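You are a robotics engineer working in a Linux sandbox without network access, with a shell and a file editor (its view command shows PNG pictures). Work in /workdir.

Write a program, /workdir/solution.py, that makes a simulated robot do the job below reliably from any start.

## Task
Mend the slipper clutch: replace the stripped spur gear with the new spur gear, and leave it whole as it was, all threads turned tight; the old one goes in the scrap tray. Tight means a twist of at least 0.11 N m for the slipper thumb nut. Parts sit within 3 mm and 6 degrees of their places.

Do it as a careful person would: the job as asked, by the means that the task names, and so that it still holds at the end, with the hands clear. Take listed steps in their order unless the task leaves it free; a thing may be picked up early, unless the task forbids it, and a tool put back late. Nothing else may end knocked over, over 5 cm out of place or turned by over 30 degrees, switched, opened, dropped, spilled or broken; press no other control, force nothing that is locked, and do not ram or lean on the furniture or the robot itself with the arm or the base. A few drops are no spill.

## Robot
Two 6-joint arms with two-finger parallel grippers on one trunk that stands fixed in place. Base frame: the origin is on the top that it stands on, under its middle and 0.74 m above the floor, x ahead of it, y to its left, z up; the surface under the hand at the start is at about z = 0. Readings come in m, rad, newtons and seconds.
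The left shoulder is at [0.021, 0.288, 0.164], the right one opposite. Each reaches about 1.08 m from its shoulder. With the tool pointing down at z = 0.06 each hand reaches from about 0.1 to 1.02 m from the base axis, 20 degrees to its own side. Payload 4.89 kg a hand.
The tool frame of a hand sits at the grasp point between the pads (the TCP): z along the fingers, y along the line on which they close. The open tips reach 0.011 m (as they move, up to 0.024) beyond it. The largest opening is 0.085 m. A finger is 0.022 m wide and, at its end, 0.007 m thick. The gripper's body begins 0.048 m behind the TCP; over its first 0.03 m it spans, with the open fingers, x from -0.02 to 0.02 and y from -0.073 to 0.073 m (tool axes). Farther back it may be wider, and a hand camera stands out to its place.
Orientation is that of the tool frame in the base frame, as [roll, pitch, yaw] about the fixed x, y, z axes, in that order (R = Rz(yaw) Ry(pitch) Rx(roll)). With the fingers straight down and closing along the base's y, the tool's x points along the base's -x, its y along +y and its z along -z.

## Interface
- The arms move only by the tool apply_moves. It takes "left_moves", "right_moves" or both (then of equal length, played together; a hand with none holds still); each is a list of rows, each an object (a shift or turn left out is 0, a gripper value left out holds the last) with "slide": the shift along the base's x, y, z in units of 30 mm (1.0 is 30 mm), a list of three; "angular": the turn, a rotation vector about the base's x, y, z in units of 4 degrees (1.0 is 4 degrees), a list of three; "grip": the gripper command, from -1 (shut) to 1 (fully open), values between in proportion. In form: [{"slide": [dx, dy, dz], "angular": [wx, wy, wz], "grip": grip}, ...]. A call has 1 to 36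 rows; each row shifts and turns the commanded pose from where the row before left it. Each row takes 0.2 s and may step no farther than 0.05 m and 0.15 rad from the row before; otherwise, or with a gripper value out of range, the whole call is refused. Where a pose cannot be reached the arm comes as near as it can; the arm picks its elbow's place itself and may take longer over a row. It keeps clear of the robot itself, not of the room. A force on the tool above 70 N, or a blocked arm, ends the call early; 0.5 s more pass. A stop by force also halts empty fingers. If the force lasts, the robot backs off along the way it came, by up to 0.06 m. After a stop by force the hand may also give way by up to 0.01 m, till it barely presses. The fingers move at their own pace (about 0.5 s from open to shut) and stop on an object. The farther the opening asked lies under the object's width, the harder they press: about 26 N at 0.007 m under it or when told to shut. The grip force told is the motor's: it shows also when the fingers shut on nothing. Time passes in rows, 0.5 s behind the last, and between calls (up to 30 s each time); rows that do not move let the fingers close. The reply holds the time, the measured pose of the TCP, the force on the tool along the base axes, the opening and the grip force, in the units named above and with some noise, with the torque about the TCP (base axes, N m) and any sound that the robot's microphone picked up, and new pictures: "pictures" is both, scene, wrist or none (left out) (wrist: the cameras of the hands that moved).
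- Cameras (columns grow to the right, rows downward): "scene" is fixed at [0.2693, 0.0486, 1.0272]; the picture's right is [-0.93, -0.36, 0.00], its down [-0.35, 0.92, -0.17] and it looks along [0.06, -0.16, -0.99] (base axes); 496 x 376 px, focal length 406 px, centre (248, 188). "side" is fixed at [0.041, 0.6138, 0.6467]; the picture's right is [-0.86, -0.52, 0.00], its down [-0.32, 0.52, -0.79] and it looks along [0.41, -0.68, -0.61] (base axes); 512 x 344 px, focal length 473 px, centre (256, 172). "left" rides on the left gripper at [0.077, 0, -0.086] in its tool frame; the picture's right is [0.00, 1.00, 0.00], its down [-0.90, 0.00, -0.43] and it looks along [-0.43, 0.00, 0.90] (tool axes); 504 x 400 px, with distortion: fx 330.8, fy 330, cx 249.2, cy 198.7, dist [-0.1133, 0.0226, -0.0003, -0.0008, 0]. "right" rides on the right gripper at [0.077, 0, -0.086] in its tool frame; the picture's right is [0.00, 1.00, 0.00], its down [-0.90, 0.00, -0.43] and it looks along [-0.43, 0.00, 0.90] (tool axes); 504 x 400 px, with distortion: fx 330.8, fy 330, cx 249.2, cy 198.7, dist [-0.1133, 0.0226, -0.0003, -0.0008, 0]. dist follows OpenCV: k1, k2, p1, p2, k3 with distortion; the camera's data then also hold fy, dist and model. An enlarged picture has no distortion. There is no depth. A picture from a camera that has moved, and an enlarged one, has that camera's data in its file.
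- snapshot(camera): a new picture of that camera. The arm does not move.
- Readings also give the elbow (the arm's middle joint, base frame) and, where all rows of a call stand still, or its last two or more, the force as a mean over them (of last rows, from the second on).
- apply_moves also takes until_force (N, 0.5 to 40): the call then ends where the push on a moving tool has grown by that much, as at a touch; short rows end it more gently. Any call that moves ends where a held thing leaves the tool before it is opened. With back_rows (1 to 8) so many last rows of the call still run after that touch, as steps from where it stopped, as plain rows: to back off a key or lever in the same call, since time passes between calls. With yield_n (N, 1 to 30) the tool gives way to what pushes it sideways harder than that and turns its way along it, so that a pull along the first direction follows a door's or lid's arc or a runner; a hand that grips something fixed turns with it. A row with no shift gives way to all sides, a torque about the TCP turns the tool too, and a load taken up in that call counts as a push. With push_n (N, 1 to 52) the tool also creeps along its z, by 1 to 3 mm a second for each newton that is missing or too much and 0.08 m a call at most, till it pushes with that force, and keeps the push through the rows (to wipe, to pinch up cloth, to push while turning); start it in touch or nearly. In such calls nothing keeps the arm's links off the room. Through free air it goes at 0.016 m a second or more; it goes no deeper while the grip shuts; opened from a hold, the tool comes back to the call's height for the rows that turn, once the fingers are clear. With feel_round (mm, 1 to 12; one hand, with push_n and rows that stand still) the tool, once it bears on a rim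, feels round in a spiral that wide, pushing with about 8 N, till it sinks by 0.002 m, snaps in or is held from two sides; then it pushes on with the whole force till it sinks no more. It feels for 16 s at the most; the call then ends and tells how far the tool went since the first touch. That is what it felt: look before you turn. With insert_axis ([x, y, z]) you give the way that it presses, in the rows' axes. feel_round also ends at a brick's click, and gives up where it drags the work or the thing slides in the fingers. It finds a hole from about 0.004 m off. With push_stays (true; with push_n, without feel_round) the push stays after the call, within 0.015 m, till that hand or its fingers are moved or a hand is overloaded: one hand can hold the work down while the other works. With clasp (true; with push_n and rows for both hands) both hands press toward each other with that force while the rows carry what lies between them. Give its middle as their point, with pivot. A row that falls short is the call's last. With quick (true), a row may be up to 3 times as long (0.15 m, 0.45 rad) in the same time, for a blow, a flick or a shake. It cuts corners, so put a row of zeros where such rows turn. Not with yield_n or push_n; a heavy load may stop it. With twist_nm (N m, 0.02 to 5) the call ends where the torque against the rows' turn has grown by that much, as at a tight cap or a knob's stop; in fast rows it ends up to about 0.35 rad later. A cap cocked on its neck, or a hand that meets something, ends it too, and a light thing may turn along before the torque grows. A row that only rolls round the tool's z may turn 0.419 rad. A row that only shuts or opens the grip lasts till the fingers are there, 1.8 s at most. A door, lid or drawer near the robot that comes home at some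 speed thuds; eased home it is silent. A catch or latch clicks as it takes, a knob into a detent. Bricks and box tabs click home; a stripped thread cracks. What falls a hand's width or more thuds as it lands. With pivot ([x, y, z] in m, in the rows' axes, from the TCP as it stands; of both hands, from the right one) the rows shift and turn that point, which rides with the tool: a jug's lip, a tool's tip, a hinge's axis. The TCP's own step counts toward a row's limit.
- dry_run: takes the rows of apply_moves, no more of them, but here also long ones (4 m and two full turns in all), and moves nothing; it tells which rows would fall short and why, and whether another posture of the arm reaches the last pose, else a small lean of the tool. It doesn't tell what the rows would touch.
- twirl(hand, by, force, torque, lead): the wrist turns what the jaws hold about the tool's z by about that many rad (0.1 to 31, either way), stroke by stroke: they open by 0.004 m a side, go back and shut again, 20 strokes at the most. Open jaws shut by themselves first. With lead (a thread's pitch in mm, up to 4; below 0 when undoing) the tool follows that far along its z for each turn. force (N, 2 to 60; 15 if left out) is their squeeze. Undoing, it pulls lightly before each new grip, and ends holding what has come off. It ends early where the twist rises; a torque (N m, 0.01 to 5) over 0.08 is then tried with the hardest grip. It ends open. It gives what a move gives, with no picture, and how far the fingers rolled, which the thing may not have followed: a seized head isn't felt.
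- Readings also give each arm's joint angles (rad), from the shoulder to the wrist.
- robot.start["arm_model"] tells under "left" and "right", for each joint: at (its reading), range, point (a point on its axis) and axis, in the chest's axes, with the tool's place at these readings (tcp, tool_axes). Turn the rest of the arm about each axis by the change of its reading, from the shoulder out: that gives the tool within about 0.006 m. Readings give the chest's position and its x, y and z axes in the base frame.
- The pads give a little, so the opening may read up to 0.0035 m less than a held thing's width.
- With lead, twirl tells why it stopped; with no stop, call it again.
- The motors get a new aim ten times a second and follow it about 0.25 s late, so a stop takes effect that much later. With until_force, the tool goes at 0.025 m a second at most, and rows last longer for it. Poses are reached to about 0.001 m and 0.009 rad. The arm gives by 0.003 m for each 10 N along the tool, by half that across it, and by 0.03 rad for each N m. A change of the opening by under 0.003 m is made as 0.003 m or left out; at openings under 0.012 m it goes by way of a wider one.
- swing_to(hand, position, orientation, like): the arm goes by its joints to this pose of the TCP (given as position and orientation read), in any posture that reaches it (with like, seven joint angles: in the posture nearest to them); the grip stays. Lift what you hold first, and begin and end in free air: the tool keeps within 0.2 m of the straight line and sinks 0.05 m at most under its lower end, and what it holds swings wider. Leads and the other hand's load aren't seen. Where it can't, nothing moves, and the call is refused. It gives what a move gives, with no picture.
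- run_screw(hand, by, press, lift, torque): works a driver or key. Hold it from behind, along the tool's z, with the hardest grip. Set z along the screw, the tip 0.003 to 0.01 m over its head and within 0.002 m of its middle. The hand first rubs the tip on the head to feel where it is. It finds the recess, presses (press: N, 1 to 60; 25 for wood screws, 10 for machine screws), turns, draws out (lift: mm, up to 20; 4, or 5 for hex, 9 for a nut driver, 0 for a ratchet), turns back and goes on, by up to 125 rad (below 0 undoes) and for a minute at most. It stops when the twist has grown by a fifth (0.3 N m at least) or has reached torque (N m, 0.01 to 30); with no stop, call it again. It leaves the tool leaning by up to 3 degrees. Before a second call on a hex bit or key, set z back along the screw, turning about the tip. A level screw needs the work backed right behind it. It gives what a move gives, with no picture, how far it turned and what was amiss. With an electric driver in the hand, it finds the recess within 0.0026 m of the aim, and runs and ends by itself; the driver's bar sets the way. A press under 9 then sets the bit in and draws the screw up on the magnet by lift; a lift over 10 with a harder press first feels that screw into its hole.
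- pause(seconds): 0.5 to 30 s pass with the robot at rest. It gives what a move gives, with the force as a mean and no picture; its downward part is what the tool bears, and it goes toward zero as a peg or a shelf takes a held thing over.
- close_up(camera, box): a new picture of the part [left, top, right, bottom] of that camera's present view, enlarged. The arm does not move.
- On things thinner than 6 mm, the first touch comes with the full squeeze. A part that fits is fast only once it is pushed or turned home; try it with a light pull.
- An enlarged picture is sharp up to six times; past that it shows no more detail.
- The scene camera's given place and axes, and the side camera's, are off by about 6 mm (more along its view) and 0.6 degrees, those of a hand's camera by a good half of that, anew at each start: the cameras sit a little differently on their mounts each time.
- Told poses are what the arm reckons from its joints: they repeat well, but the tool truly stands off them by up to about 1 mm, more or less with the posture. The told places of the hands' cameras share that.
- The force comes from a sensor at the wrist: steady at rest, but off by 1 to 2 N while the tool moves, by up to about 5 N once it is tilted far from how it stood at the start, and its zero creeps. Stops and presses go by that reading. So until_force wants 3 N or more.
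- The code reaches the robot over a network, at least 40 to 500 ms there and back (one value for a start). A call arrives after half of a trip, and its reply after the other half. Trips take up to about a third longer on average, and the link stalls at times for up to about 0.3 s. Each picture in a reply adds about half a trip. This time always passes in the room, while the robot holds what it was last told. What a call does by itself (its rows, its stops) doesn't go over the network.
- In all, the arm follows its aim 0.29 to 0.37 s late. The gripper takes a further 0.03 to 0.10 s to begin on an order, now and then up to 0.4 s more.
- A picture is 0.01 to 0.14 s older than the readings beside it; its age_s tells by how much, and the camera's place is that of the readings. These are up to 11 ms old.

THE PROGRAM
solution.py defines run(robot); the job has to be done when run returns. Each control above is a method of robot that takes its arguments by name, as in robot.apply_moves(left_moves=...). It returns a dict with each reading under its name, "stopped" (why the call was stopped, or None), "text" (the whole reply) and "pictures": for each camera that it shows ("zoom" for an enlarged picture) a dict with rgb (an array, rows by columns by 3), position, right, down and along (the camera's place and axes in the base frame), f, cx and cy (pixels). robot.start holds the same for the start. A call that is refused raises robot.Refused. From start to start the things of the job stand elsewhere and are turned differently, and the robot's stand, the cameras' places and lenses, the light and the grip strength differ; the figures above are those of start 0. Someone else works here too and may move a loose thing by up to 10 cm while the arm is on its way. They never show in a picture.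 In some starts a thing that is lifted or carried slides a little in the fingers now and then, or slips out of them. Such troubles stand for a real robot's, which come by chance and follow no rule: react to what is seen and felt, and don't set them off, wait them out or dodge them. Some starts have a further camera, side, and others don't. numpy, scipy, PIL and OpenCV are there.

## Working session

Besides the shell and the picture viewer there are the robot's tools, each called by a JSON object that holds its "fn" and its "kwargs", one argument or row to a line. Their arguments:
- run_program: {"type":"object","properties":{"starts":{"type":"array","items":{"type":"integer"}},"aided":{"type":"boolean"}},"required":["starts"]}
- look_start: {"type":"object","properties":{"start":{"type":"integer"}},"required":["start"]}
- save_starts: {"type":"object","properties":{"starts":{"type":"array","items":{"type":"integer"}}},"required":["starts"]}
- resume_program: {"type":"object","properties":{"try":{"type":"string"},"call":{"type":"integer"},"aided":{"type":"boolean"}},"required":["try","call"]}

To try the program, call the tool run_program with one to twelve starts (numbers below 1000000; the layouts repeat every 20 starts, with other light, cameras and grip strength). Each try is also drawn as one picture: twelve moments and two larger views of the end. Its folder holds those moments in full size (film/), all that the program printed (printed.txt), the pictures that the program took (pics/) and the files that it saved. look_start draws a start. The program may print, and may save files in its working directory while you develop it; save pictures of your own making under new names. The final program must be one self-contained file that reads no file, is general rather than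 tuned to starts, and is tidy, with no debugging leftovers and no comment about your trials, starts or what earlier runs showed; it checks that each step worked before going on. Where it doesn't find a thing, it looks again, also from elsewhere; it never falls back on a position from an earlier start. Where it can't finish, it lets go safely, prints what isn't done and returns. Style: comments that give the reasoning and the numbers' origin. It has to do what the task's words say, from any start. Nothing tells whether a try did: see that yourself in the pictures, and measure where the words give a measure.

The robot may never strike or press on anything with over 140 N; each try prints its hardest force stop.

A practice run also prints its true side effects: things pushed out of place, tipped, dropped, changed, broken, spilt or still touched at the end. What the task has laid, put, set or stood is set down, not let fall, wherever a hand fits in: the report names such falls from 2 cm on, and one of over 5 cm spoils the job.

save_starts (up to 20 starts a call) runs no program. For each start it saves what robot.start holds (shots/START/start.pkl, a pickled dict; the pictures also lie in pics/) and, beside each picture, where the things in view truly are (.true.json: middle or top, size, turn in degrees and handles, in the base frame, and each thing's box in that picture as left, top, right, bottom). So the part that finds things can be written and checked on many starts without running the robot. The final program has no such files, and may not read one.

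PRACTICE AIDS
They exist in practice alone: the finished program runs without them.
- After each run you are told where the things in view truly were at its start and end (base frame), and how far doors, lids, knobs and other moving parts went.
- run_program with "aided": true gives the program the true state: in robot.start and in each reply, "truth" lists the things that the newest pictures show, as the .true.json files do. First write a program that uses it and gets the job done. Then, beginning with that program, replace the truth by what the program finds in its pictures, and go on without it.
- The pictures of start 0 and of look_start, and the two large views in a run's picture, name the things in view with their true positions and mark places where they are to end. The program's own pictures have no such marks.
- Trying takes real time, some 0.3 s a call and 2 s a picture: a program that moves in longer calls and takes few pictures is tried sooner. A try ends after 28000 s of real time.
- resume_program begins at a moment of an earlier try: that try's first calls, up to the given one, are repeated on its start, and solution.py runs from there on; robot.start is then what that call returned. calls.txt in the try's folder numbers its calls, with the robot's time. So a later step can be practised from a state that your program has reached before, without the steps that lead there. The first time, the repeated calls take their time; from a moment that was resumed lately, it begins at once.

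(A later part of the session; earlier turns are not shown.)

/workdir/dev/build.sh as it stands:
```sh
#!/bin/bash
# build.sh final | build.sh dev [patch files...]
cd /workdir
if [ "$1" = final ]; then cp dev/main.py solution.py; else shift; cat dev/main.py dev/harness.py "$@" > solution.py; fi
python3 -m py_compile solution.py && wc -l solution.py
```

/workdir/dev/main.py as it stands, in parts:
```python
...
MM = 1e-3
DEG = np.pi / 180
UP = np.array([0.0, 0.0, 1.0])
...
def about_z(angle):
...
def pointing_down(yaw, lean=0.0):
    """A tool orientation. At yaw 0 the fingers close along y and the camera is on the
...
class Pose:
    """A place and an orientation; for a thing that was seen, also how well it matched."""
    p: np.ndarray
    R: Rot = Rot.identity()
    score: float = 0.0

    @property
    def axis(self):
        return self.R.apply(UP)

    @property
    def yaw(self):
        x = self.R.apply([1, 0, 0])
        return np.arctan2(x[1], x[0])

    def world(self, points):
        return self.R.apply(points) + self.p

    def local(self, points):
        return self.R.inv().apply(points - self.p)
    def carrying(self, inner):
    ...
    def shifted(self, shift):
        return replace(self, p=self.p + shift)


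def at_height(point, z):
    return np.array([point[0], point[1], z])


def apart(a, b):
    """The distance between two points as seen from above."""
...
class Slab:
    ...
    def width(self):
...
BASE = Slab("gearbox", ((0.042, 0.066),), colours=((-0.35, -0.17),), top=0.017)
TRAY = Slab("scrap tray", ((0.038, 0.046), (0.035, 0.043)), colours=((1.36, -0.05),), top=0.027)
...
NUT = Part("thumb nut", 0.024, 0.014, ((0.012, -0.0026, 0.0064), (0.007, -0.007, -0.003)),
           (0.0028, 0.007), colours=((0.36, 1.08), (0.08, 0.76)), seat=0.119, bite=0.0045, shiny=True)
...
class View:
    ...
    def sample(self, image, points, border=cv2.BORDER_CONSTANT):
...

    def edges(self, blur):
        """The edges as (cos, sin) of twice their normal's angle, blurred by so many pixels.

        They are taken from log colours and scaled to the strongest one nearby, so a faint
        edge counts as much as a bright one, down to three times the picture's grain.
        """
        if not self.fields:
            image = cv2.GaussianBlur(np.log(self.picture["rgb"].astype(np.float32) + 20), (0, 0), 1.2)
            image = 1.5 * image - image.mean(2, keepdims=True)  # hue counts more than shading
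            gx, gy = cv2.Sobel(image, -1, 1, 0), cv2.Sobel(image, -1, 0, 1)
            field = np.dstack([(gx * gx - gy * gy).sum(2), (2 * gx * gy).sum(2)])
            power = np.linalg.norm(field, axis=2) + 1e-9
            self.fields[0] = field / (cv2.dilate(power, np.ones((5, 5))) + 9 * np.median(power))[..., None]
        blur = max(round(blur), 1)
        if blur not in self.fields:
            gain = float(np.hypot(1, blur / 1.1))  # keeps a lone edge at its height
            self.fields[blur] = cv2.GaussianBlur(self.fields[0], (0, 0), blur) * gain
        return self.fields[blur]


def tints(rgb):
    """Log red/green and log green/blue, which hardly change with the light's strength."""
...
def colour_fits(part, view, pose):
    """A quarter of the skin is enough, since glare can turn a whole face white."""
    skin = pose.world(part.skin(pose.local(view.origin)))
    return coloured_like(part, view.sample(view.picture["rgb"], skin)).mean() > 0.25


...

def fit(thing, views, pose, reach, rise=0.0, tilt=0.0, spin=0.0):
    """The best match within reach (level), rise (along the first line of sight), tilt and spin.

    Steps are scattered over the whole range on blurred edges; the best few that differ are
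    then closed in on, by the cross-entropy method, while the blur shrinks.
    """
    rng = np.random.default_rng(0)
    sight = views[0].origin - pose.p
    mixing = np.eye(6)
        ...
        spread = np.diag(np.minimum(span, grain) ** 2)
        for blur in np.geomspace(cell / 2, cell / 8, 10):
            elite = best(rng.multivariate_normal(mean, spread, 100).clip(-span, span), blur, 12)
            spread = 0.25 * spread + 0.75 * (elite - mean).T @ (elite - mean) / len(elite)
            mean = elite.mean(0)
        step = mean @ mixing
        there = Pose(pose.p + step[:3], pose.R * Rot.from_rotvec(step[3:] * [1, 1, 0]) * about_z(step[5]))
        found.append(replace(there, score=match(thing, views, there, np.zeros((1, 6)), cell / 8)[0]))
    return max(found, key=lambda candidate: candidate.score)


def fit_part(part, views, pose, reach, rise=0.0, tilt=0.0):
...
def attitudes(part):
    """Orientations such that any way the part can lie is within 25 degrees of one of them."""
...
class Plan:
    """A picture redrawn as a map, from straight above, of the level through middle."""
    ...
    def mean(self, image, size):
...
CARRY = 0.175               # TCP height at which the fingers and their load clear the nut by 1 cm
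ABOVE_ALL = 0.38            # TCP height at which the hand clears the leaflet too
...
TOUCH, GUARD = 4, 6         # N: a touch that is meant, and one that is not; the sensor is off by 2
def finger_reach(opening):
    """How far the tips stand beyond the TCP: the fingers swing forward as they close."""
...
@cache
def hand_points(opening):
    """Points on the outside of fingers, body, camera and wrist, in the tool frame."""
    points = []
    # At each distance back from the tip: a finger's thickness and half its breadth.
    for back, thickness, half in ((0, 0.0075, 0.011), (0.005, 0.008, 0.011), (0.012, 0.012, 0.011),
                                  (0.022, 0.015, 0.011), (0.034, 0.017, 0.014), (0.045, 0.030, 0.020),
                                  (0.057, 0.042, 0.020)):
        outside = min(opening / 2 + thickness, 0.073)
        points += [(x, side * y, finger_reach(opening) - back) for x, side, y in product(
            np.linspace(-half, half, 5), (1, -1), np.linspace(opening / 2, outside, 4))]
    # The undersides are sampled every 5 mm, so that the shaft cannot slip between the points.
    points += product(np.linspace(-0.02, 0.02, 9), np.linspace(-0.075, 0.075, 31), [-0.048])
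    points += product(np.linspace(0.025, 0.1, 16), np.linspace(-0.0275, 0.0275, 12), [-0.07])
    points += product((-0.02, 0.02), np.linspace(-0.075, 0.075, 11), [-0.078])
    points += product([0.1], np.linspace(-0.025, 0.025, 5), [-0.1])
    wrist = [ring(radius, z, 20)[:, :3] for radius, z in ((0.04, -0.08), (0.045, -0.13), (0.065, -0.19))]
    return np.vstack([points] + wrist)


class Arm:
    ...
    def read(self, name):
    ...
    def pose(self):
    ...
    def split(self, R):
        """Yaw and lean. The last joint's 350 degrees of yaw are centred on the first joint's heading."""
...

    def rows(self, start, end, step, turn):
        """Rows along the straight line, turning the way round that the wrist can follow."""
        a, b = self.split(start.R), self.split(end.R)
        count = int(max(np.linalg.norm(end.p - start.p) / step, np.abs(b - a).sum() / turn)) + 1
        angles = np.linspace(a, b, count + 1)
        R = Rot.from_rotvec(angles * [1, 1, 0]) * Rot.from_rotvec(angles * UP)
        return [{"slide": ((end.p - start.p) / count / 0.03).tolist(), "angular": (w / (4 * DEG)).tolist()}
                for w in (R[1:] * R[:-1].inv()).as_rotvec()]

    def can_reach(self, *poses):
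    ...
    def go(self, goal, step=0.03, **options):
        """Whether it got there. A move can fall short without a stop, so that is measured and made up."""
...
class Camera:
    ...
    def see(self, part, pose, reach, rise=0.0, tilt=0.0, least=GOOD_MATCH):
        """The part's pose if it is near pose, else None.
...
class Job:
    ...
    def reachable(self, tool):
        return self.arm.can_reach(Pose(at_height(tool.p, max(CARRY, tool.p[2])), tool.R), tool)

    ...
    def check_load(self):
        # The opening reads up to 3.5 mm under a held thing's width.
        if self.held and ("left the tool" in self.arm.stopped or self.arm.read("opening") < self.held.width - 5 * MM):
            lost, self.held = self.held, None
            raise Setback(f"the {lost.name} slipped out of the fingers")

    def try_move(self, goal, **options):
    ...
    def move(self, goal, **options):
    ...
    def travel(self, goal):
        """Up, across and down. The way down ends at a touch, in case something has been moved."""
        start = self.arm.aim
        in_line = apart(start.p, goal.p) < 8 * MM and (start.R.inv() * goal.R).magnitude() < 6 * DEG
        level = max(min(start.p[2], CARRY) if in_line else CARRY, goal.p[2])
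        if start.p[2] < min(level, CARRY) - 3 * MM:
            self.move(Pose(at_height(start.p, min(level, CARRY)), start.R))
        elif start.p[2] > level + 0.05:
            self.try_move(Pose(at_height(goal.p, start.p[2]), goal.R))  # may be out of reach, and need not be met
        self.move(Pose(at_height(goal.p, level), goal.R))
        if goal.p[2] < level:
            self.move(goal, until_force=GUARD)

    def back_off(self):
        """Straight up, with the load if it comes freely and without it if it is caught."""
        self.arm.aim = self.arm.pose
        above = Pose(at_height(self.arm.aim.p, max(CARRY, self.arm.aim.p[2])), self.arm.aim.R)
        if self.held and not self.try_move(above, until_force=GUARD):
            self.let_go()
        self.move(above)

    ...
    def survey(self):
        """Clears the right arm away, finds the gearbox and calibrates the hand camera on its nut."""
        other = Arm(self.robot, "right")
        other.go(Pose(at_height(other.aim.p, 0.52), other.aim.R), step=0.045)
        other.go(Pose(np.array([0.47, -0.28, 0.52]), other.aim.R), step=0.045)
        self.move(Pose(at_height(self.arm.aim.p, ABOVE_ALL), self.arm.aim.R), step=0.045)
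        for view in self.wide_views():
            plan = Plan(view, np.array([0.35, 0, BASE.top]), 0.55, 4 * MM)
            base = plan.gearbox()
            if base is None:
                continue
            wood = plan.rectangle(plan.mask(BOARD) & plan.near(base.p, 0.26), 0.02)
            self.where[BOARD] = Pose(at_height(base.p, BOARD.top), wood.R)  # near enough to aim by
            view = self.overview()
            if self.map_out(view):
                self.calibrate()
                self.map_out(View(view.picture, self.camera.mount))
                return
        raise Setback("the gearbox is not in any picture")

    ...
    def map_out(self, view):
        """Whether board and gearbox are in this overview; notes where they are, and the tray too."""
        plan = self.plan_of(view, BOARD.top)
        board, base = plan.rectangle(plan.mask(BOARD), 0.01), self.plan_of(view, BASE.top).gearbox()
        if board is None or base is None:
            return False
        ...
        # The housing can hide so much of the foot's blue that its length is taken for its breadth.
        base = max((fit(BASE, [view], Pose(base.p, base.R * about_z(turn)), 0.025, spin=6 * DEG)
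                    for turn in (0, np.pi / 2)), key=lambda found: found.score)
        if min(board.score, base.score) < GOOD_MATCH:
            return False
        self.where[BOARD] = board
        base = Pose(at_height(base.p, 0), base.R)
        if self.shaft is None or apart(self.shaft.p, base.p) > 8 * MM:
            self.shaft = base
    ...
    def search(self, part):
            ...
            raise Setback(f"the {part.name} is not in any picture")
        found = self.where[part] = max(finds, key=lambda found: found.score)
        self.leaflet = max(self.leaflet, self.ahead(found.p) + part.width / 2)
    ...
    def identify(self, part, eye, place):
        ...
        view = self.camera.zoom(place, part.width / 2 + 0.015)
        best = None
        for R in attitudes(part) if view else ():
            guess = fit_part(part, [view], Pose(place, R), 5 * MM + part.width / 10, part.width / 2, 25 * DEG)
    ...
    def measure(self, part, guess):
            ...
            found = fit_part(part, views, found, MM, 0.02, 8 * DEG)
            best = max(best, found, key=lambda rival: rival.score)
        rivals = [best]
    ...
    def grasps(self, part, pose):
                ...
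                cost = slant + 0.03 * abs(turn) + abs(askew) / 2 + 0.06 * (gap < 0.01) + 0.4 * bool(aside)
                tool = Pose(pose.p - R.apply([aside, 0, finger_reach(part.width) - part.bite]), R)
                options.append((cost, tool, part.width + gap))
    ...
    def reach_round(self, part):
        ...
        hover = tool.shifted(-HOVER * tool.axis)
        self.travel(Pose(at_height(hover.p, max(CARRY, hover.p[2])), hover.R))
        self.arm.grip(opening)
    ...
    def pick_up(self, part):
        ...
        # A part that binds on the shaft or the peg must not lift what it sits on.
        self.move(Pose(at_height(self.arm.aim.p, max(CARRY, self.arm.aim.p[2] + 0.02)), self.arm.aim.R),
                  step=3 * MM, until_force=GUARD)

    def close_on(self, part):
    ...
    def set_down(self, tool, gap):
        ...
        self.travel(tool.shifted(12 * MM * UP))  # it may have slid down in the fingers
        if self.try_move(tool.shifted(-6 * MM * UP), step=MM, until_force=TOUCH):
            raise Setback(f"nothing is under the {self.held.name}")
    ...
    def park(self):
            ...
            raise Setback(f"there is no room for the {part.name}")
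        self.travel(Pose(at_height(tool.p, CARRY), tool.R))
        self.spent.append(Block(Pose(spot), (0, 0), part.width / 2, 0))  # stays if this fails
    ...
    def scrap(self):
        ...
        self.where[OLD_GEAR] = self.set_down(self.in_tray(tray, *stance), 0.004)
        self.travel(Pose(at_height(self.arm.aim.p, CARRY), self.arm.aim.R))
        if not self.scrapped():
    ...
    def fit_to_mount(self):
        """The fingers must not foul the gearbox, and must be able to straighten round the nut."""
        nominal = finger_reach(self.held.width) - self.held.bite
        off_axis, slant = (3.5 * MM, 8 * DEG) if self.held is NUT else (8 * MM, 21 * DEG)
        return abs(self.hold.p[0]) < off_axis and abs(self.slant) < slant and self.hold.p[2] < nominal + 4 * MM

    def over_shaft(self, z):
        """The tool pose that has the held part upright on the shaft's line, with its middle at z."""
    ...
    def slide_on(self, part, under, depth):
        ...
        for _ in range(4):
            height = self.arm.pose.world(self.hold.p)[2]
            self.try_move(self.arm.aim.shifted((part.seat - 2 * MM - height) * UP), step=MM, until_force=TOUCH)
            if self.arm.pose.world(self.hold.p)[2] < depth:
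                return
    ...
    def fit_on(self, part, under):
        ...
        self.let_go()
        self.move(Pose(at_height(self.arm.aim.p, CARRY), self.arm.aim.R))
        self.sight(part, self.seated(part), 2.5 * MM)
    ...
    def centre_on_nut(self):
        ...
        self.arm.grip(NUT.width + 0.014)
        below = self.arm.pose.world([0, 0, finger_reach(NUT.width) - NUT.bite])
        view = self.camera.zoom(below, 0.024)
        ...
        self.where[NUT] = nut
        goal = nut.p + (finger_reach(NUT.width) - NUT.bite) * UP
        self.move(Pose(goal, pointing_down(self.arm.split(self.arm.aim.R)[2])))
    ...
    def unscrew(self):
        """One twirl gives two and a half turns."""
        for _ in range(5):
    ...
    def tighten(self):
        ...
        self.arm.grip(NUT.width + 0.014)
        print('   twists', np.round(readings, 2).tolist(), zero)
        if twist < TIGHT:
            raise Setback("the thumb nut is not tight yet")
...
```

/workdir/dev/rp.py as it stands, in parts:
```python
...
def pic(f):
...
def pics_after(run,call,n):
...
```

```bash
cd /workdir && cat > /tmp/t8.py <<'E'
import sys,re; sys.path.insert(0,'dev')
from rp import *
run='runs/028_start54'
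fs=pics_after(run,223,5)+pics_after(run,399,3)+pics_after(run,432,2)+pics_after(run,447,1)+pics_after(run,465,1)
ims=[]
for c,f in fs:
    im=cv2.resize(pic(f)['rgb'],(378,300)); cv2.putText(im,str(c),(5,20),0,0.7,(0,255,0),2); ims.append(im)
Image.fromarray(np.vstack([np.hstack(ims[i:i+4]) for i in (0,4,8)])).save('/tmp/t8.png')
E
python3 /tmp/t8.py
```

```text
(no output)
```

View /tmp/t8.png

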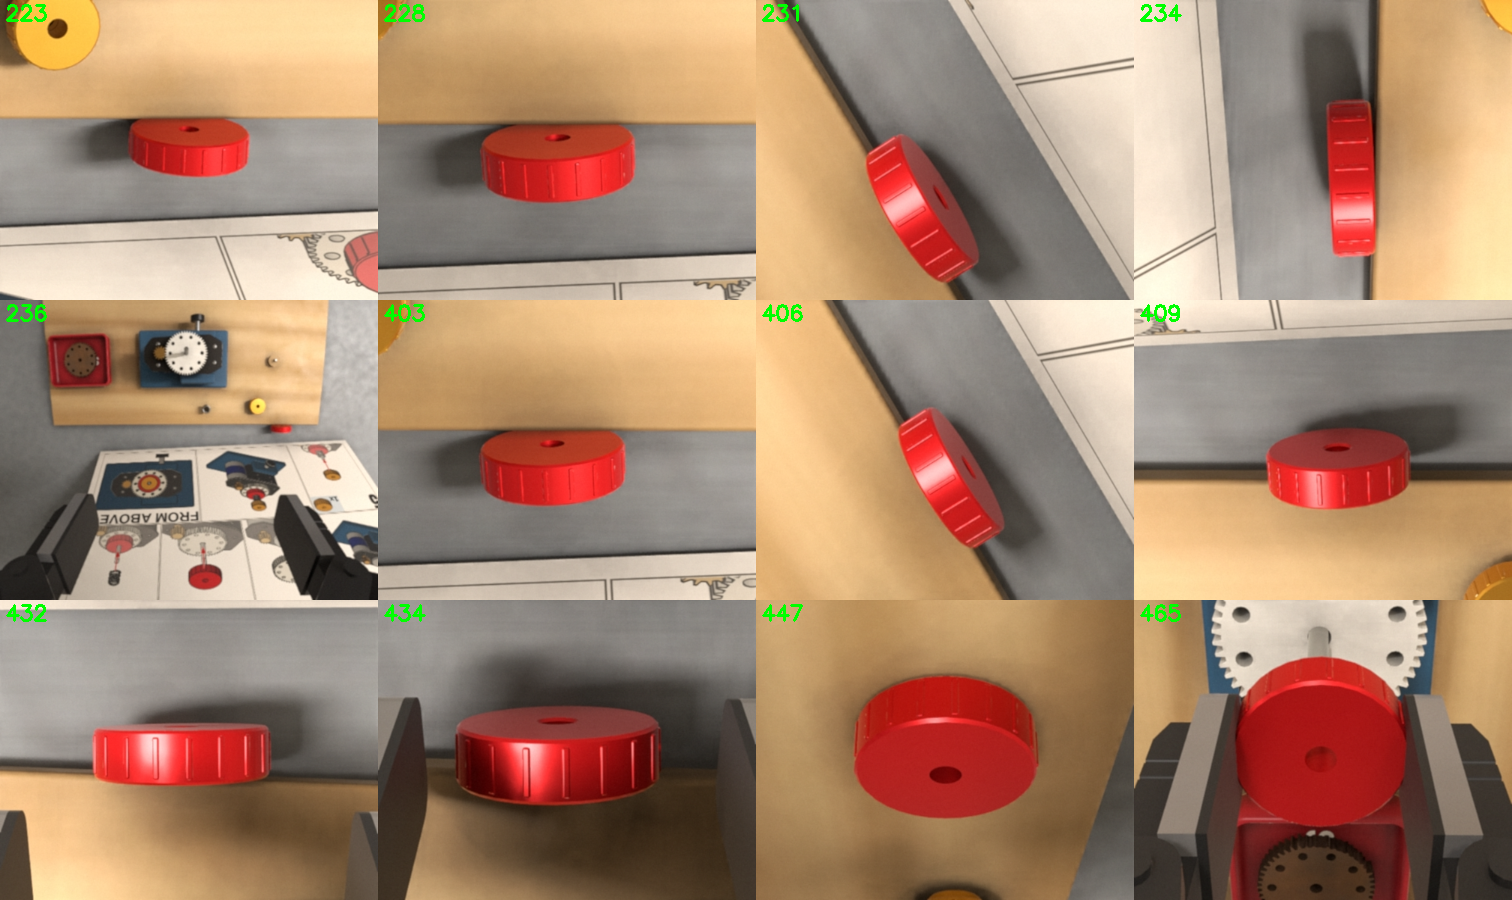

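```bash
cd /workdir && cat > /tmp/t8.py <<'E'
import sys,re; sys.path.insert(0,'dev')
from rp import *
run='runs/028_start54'
fs=pics_after(run,403,1)+pics_after(run,409,1)+pics_after(run,434,1)+pics_after(run,447,1)
ims=[]
for c,f in fs:
    im=cv2.resize(pic(f)['rgb'][80:330,90:410],None,fx=2.3,fy=2.3,interpolation=cv2.INTER_CUBIC); cv2.putText(im,str(c),(5,20),0,0.7,(0,255,0),2); ims.append(im)
Image.fromarray(np.vstack([np.hstack(ims[i:i+2]) for i in (0,2)])).save('/tmp/t8.png')
E
python3 /tmp/t8.py; ls runs/028_start54 runs/028_start54/pics | head -30; grep -h "plate.*tilt 1[0-9][0-9]$" runs/*/out.txt | head; grep -l "plate.*tilt 1[0-9][0-9]$" runs/*/out.txt
```

```text
runs/028_start54:
calls.txt
film
film.png
out.txt
pics
printed.txt
solution.py

runs/028_start54/pics:
000_left.json
000_left.png
000_right.json
000_right.png
000_scene.json
000_scene.png
000_side.json
000_side.png
004_scene.json
004_scene.png
008_left.json
008_left.png
011_zoom.json
011_zoom.png
014_zoom.json
014_zoom.png
016_zoom.json
016_zoom.png
019_zoom.json
019_zoom.png
```

View /tmp/t8.png

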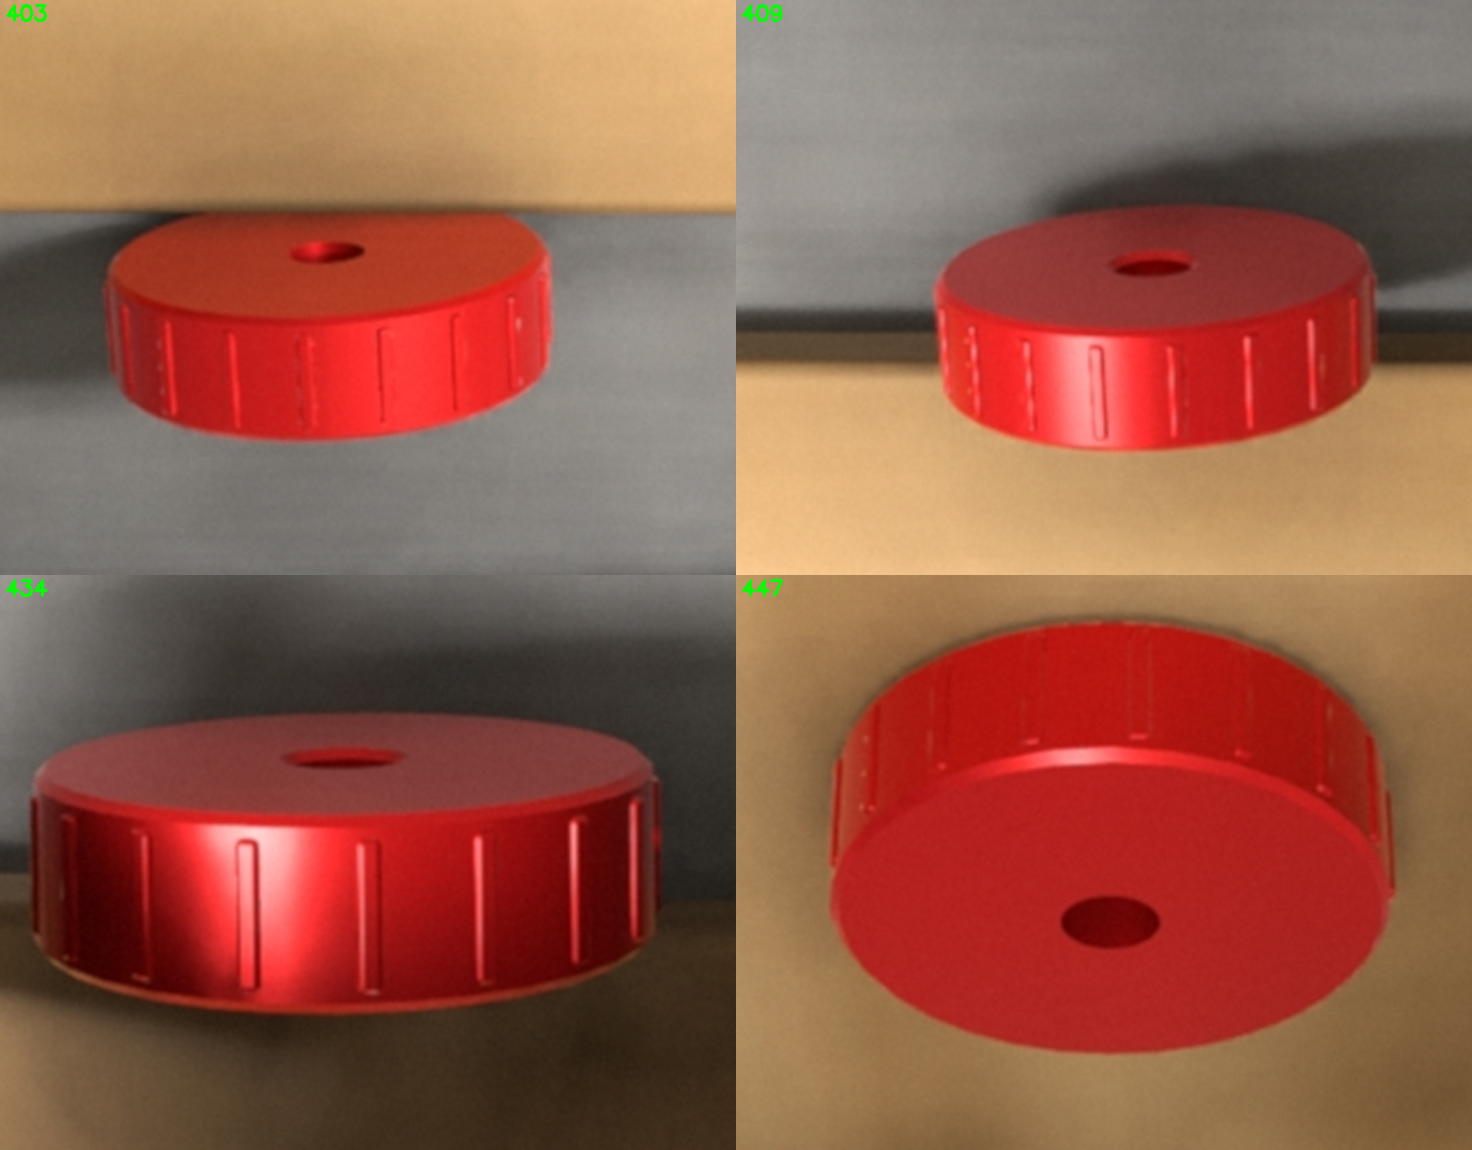

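```bash
cd /workdir && python3 - <<'E'
s=open('dev/main.py').read()
def rep(a,b):
    global s
    assert s.count(a)==1,(s.count(a),a)
    s=s.replace(a,b)
rep("        print('   twists', np.round(readings, 2).tolist(), zero)\n","")
rep("tool.shifted(-6 * MM * UP), step=MM","tool.shifted(-10 * MM * UP), step=MM")
open('dev/main.py','w').write(s)
E
python3 -m pyflakes dev/main.py 2>&1 | head; python3 --version; awk 'length>105{print FILENAME":"FNR": "length": "$0}' dev/main.py; awk 'length>100' dev/main.py | wc -l
python3 - <<'E'
import ast,re
s=open('/workdir/dev/main.py').read(); t=ast.parse(s)
names=[n.name for n in ast.walk(t) if isinstance(n,(ast.FunctionDef,ast.ClassDef))]+[x.id for n in t.body if isinstance(n,ast.Assign) for tg in n.targets for x in ast.walk(tg) if isinstance(x,ast.Name)]
print([n for n in set(names) if len(re.findall(r'\b'+n+r'\b',s))<2])
print([a for a in set(re.findall(r'self\.(\w+)',s)) if len(re.findall(r'\.'+a+r'\b',s))<2 and a not in names])
E
```

```text
python3.13: No module named pyflakes
Python 3.13.15
dev/main.py:271: 107:             self.fields[0] = field / (cv2.dilate(power, np.ones((5, 5))) + 9 * np.median(power))[..., None]
dev/main.py:299: 106:     """Grain and reflections scatter a tint by about 0.1; strong tints also fade where a channel clips."""
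dev/main.py:301: 111:     alike = [np.linalg.norm(seen - tint, axis=-1) < 0.19 + 0.18 * np.dot(tint, tint) for tint in thing.colours]
dev/main.py:359: 106:         there = Pose(pose.p + step[:3], pose.R * Rot.from_rotvec(step[3:] * [1, 1, 0]) * about_z(step[5]))
dev/main.py:370: 109:     lies = [(0, 0)] + [(45, turn) for turn in range(0, 360, 60)] + [(90, turn) for turn in range(0, 180, 45)]
dev/main.py:385: 107:         self.seen = ((pixels > 1) & (pixels < [rgb.shape[1] - 2, min(rgb.shape[0] - 2, last_row)])).all(-1)
dev/main.py:414: 110:         middle, (across, along), degrees = cv2.minAreaRect(self.points[inside][:, :2].astype(np.float32) / MM)
dev/main.py:469: 107:     return np.interp(opening, [0.024, 0.032, 0.050, 0.060, 0.085], [0.0238, 0.023, 0.0206, 0.0185, 0.0106])
dev/main.py:522: 107:         return [{"slide": ((end.p - start.p) / count / 0.03).tolist(), "angular": (w / (4 * DEG)).tolist()}
dev/main.py:534: 106:         """Whether it got there. A move can fall short without a stop, so that is measured and made up."""
dev/main.py:550: 107:         """Brings a point of the tool frame to goal; the joints stick by up to 1 mm, so it takes nudges."""
dev/main.py:600: 107:         half = size * np.clip(radius * view.scale(point) / size[1], 1 / 12, 1 / 2)  # sharp up to six times
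dev/main.py:737: 118:         if self.held and ("left the tool" in self.arm.stopped or self.arm.read("opening") < self.held.width - 5 * MM):
dev/main.py:758: 114:             self.try_move(Pose(at_height(goal.p, start.p[2]), goal.R))  # may be out of reach, and need not be met
dev/main.py:773: 110:             self.arm.go(Pose(at_height(self.arm.aim.p, 0.02), self.arm.aim.R), step=2 * MM, until_force=TOUCH)
dev/main.py:775: 113:         self.travel(Pose(at_height(self.arm.aim.p, ABOVE_ALL), pointing_down(self.arm.split(self.arm.aim.R)[2])))
dev/main.py:818: 112:         return Plan(view, at_height(view.origin if middle is None else middle, z), 0.36, 1.5 * MM, last_row=245)
dev/main.py:839: 110:         brass = [tints(view.sample(view.picture["rgb"], side.world(pinion)))[..., 1].mean() for side in sides]
dev/main.py:845: 115:         """Looks at the nut from several sides and distances, since the camera is up to 1 cm off its told place."""
dev/main.py:848: 106:         for x, y, z, yaw in ((0, 0, 0.21, 15), (0, 0, 0.165, 15), (0, 0, 0.165, -60), (0, 0, 0.165, -165),
dev/main.py:875: 107:         """Also takes a picture from each outlook, against which a part that goes astray will stand out."""
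dev/main.py:903: 109:             tray = close and fit(TRAY, [close], Pose(at_height(rough.p, top), rough.R), 8 * MM, spin=8 * DEG)
dev/main.py:914: 111:         """Finds a part wherever and however it lies. A weak match counts only if no outlook shows a better."""
dev/main.py:937: 106:             yield from sorted(guesses, key=lambda guess: -np.digitize(guess.score, [GOOD_MATCH, 0.6]))[:3]
dev/main.py:960: 110:             guess = fit_part(part, [view], Pose(place, R), 5 * MM + part.width / 10, part.width / 2, 25 * DEG)
dev/main.py:997: 114:         best = max((fit_part(part, views, rival, MM, 2 * MM, 8 * DEG) for rival in rivals), key=lambda r: r.score)
dev/main.py:1036: 106:                 cost = slant + 0.03 * abs(turn) + abs(askew) / 2 + 0.06 * (gap < 0.01) + 0.4 * bool(aside)
dev/main.py:1049: 107:             tried = any(apart(tool.p, other.p) < 5 * MM and (other.R.inv() * tool.R).magnitude() < 20 * DEG
dev/main.py:1116: 108:         """The tool pose at that yaw that stands the held part on floor, as upright as the hand can lean."""
dev/main.py:1218: 106:         """Whether the hand camera sees the tray where it was, and the stripped gear flat on its floor."""
dev/main.py:1223: 107:             gear = fit_part(OLD_GEAR, [view], tray.shifted((OLD_GEAR.height / 2 - TRAY_DEPTH) * UP), 0.017)
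dev/main.py:1244: 111:         return abs(self.hold.p[0]) < off_axis and abs(self.slant) < slant and self.hold.p[2] < nominal + 4 * MM
dev/main.py:1277: 109:         seen = self.camera.see(part, self.arm.pose.carrying(self.hold), 4 * MM, 5 * MM, 15 * DEG, least=0.35)
dev/main.py:1288: 111:             self.try_move(self.arm.aim.shifted((part.seat - 2 * MM - height) * UP), step=MM, until_force=TOUCH)
dev/main.py:1304: 114:         """Opens the fingers and sets them true to the nut, as after a twirl; returns its height over its seat."""
79
[]
['TRIES', 'radius', 'half']
```

```bash
cd /workdir && cp dev/main.py dev/main_v4.py && python3 - <<'E'
import re
s=open('dev/main.py').read()
def rep(a,b,n=1):
    global s
    assert s.count(a)==n,(s.count(a),a)
    s=s.replace(a,b)
rep('''        return replace(self, p=self.p + shift)
''','''        return replace(self, p=self.p + shift)

    def at(self, z):
        return Pose(at_height(self.p, z), self.R)

    def no_lower_than(self, z):
        return self.at(max(z, self.p[2]))
''')
rep("self.arm.can_reach(Pose(at_height(tool.p, max(CARRY, tool.p[2])), tool.R), tool)","self.arm.can_reach(tool.no_lower_than(CARRY), tool)")
rep("self.move(Pose(at_height(start.p, min(level, CARRY)), start.R))","self.move(start.at(min(level, CARRY)))")
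rep("self.try_move(Pose(at_height(goal.p, start.p[2]), goal.R))  # may be out of reach, and need not be met","self.try_move(goal.at(start.p[2]))  # may be out of reach, and need not be met")
rep("self.move(Pose(at_height(goal.p, level), goal.R))","self.move(goal.at(level))")
rep("above = Pose(at_height(self.arm.aim.p, max(CARRY, self.arm.aim.p[2])), self.arm.aim.R)","above = self.arm.aim.no_lower_than(CARRY)")
rep("self.arm.go(Pose(at_height(self.arm.aim.p, 0.02), self.arm.aim.R), step=2 * MM, until_force=TOUCH)","self.arm.go(self.arm.aim.at(0.02), step=2 * MM, until_force=TOUCH)")
rep("pointing_down(self.arm.split(self.arm.aim.R)[2])","self.arm.upright",2)
rep('''    def rows(self, start, end, step, turn):''','''    @property
    def upright(self):
        """The present orientation without its lean."""
        return pointing_down(self.split(self.aim.R)[2])

    def rows(self, start, end, step, turn):''')
rep("other.go(Pose(at_height(other.aim.p, 0.52), other.aim.R), step=0.045)","other.go(other.aim.at(0.52), step=0.045)")
rep("self.move(Pose(at_height(self.arm.aim.p, ABOVE_ALL), self.arm.aim.R), step=0.045)","self.move(self.arm.aim.at(ABOVE_ALL), step=0.045)")
rep("base = Pose(at_height(base.p, 0), base.R)","base = base.at(0)")
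rep("fit(TRAY, [close], Pose(at_height(rough.p, top), rough.R), 8 * MM","fit(TRAY, [close], rough.at(top), 8 * MM")
rep("self.travel(Pose(at_height(hover.p, max(CARRY, hover.p[2])), hover.R))","self.travel(hover.no_lower_than(CARRY))")
rep('''        self.move(Pose(at_height(self.arm.aim.p, max(CARRY, self.arm.aim.p[2] + 0.02)), self.arm.aim.R),
                  step=3 * MM, until_force=GUARD)
''','''        self.move(self.arm.aim.shifted(0.02 * UP).no_lower_than(CARRY), step=3 * MM, until_force=GUARD)
''')
rep("self.travel(Pose(at_height(tool.p, CARRY), tool.R))","self.travel(tool.at(CARRY))")
rep("self.travel(Pose(at_height(self.arm.aim.p, CARRY), self.arm.aim.R))","self.travel(self.arm.aim.at(CARRY))")
rep("self.move(Pose(at_height(self.arm.aim.p, CARRY), self.arm.aim.R))","self.move(self.arm.aim.at(CARRY))")
rep('''    alike = [np.linalg.norm(seen - tint, axis=-1) < 0.19 + 0.18 * np.dot(tint, tint) for tint in thing.colours]
''','''    alike = [np.linalg.norm(seen - tint, axis=-1) < 0.19 + 0.18 * np.dot(tint, tint)
             for tint in thing.colours]
''')
rep('''    lies = [(0, 0)] + [(45, turn) for turn in range(0, 360, 60)] + [(90, turn) for turn in range(0, 180, 45)]
''','''    lies = [(0, 0), *product([45], range(0, 360, 60)), *product([90], range(0, 180, 45))]
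''')
rep('''        middle, (across, along), degrees = cv2.minAreaRect(self.points[inside][:, :2].astype(np.float32) / MM)
''','''        points = self.points[inside][:, :2].astype(np.float32)
        middle, (across, along), degrees = cv2.minAreaRect(points / MM)
''')
rep('''        # The opening reads up to 3.5 mm under a held thing's width.
        if self.held and ("left the tool" in self.arm.stopped or self.arm.read("opening") < self.held.width - 5 * MM):
''','''        widest = self.arm.read("opening") + 5 * MM  # it reads up to 3.5 mm under a held thing's width
        if self.held and ("left the tool" in self.arm.stopped or self.held.width > widest):
''')
rep('''        return Plan(view, at_height(view.origin if middle is None else middle, z), 0.36, 1.5 * MM, last_row=245)
''','''        middle = view.origin if middle is None else middle
        return Plan(view, at_height(middle, z), 0.36, 1.5 * MM, last_row=245)
''')
rep('''        brass = [tints(view.sample(view.picture["rgb"], side.world(pinion)))[..., 1].mean() for side in sides]
''','''        brass = [tints(view.colours_at(side.world(pinion)))[..., 1].mean() for side in sides]
''')
rep('''view.sample(view.picture["rgb"], skin)''','''view.colours_at(skin)''')
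rep('''    def edges(self, blur):''','''    def colours_at(self, points):
        return self.sample(self.picture["rgb"], points)

    def edges(self, blur):''')
rep('"""Looks at the nut from several sides and distances, since the camera is up to 1 cm off its told place."""','"""Looks at the nut from several sides, since the camera is up to 1 cm off its told place."""')
rep('"""Finds a part wherever and however it lies. A weak match counts only if no outlook shows a better."""','"""Finds a part wherever and however it lies. A weak match counts only for want of a better."""')
rep('''            guess = fit_part(part, [view], Pose(place, R), 5 * MM + part.width / 10, part.width / 2, 25 * DEG)
''','''            guess = fit_part(part, [view], Pose(place, R), reach, part.width / 2, 25 * DEG)
''')
rep('''        best = None
        for R in attitudes(part) if view else ():''','''        best, reach = None, 5 * MM + part.width / 10
        for R in attitudes(part) if view else ():''')
rep('''        best = max((fit_part(part, views, rival, MM, 2 * MM, 8 * DEG) for rival in rivals), key=lambda r: r.score)
''','''        best = strongest(fit_part(part, views, rival, MM, 2 * MM, 8 * DEG) for rival in rivals)
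''')
rep("best = max(best, found, key=lambda rival: rival.score)","best = strongest([best, found])")
rep("return max(found, key=lambda candidate: candidate.score)","return strongest(found)")
rep("max(finds, key=lambda found: found.score)","strongest(finds)")
rep('''        base = max((fit(BASE, [view], Pose(base.p, base.R * about_z(turn)), 0.025, spin=6 * DEG)
                    for turn in (0, np.pi / 2)), key=lambda found: found.score)
''','''        base = strongest(fit(BASE, [view], Pose(base.p, base.R * about_z(turn)), 0.025, spin=6 * DEG)
                         for turn in (0, np.pi / 2))
''')
rep('''def fit(thing, views, pose, reach, rise=0.0''','''def strongest(poses):
    return max(poses, key=lambda pose: pose.score)


def fit(thing, views, pose, reach, rise=0.0''')
rep('''        nominal = finger_reach(self.held.width) - self.held.bite
        off_axis, slant = (3.5 * MM, 8 * DEG) if self.held is NUT else (8 * MM, 21 * DEG)
        return abs(self.hold.p[0]) < off_axis and abs(self.slant) < slant and self.hold.p[2] < nominal + 4 * MM
''','''        off_axis, slant = (3.5 * MM, 8 * DEG) if self.held is NUT else (8 * MM, 21 * DEG)
        sagged = self.hold.p[2] - grip_depth(self.held)
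        return abs(self.hold.p[0]) < off_axis and abs(self.slant) < slant and sagged < 4 * MM
''')
rep("finger_reach(part.width) - part.bite","grip_depth(part)")
rep("(finger_reach(NUT.width) - NUT.bite) * UP","grip_depth(NUT) * UP")
rep("finger_reach(NUT.width) - NUT.bite","grip_depth(NUT)",2)
rep('''@cache
def hand_points''','''def grip_depth(part):
    """How far beyond the TCP the middle of a well gripped part is."""
    return finger_reach(part.width) - part.bite


@cache
def hand_points''')
rep('''            height = self.arm.pose.world(self.hold.p)[2]
            self.try_move(self.arm.aim.shifted((part.seat - 2 * MM - height) * UP), step=MM, until_force=TOUCH)
''','''            way = part.seat - 2 * MM - self.arm.pose.world(self.hold.p)[2]
            self.try_move(self.arm.aim.shifted(way * UP), step=MM, until_force=TOUCH)
''')
rep('''        seen = self.camera.see(part, self.arm.pose.carrying(self.hold), 4 * MM, 5 * MM, 15 * DEG, least=0.35)
''','''        carried = self.arm.pose.carrying(self.hold)
        seen = self.camera.see(part, carried, 4 * MM, 5 * MM, 15 * DEG, least=0.35)  # the pads hide its sides
''')
rep('"""Opens the fingers and sets them true to the nut, as after a twirl; returns its height over its seat."""','"""Opens the fingers and sets them true to the nut; returns its height over its seat."""')
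rep('''        """One twirl gives two and a half turns."""''','''        """One twirl gives two and a half turns, and leaves the hand a little askew and off the nut."""''')
open('dev/main.py','w').write(s)
E
awk 'length>107{print FILENAME":"FNR": "length": "$0}' dev/main.py; grep -n "Pose(at_height" dev/main.py; grep -n "print(" dev/main.py
```

```text
dev/main.py:1141: 108:         """The tool pose at that yaw that stands the held part on floor, as upright as the hand can lean."""
dev/main.py:1303: 110:         seen = self.camera.see(part, carried, 4 * MM, 5 * MM, 15 * DEG, least=0.35)  # the pads hide its sides
94:        return Pose(at_height(self.p, z), self.R)
800:        self.travel(Pose(at_height(self.arm.aim.p, ABOVE_ALL), self.arm.upright))
816:            self.where[BOARD] = Pose(at_height(base.p, BOARD.top), wood.R)  # near enough to aim by
876:            self.try_move(Pose(at_height(top, z) + [x, y, 0], pointing_down(yaw * DEG)))
890:        self.shaft = Pose(at_height(top, 0), self.shaft.R)
895:        return Pose(at_height(self.shaft.p, part.seat))
1001:            tool = Pose(at_height(guess.p, max(CARRY, guess.p[2] + 0.07)), pointing_down(yaw))
1300:        self.shaft = Pose(at_height(mark.p, 0), self.shaft.R)
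698:        print("Not done: " + "; ".join(name for name, _ in steps) if steps else "The clutch is mended.")
708:                print(f"{name}: {setback}")
```

```bash
cd /workdir && python3 - <<'E'
s=open('dev/main.py').read()
def rep(a,b,n=1):
    global s
    assert s.count(a)==n,(s.count(a),a)
    s=s.replace(a,b)
rep('"""The tool pose at that yaw that stands the held part on floor, as upright as the hand can lean."""','"""The tool pose at that yaw that stands the held part on floor, as upright as can be."""')
rep('''        carried = self.arm.pose.carrying(self.hold)
        seen = self.camera.see(part, carried, 4 * MM, 5 * MM, 15 * DEG, least=0.35)  # the pads hide its sides
''','''        carried = self.arm.pose.carrying(self.hold)  # it matches less well with the pads at its sides
        seen = self.camera.see(part, carried, 4 * MM, 5 * MM, 15 * DEG, least=0.35)
''')
open('dev/main.py','w').write(s)
E
dev/build.sh final
```

```text
1387 solution.py
```

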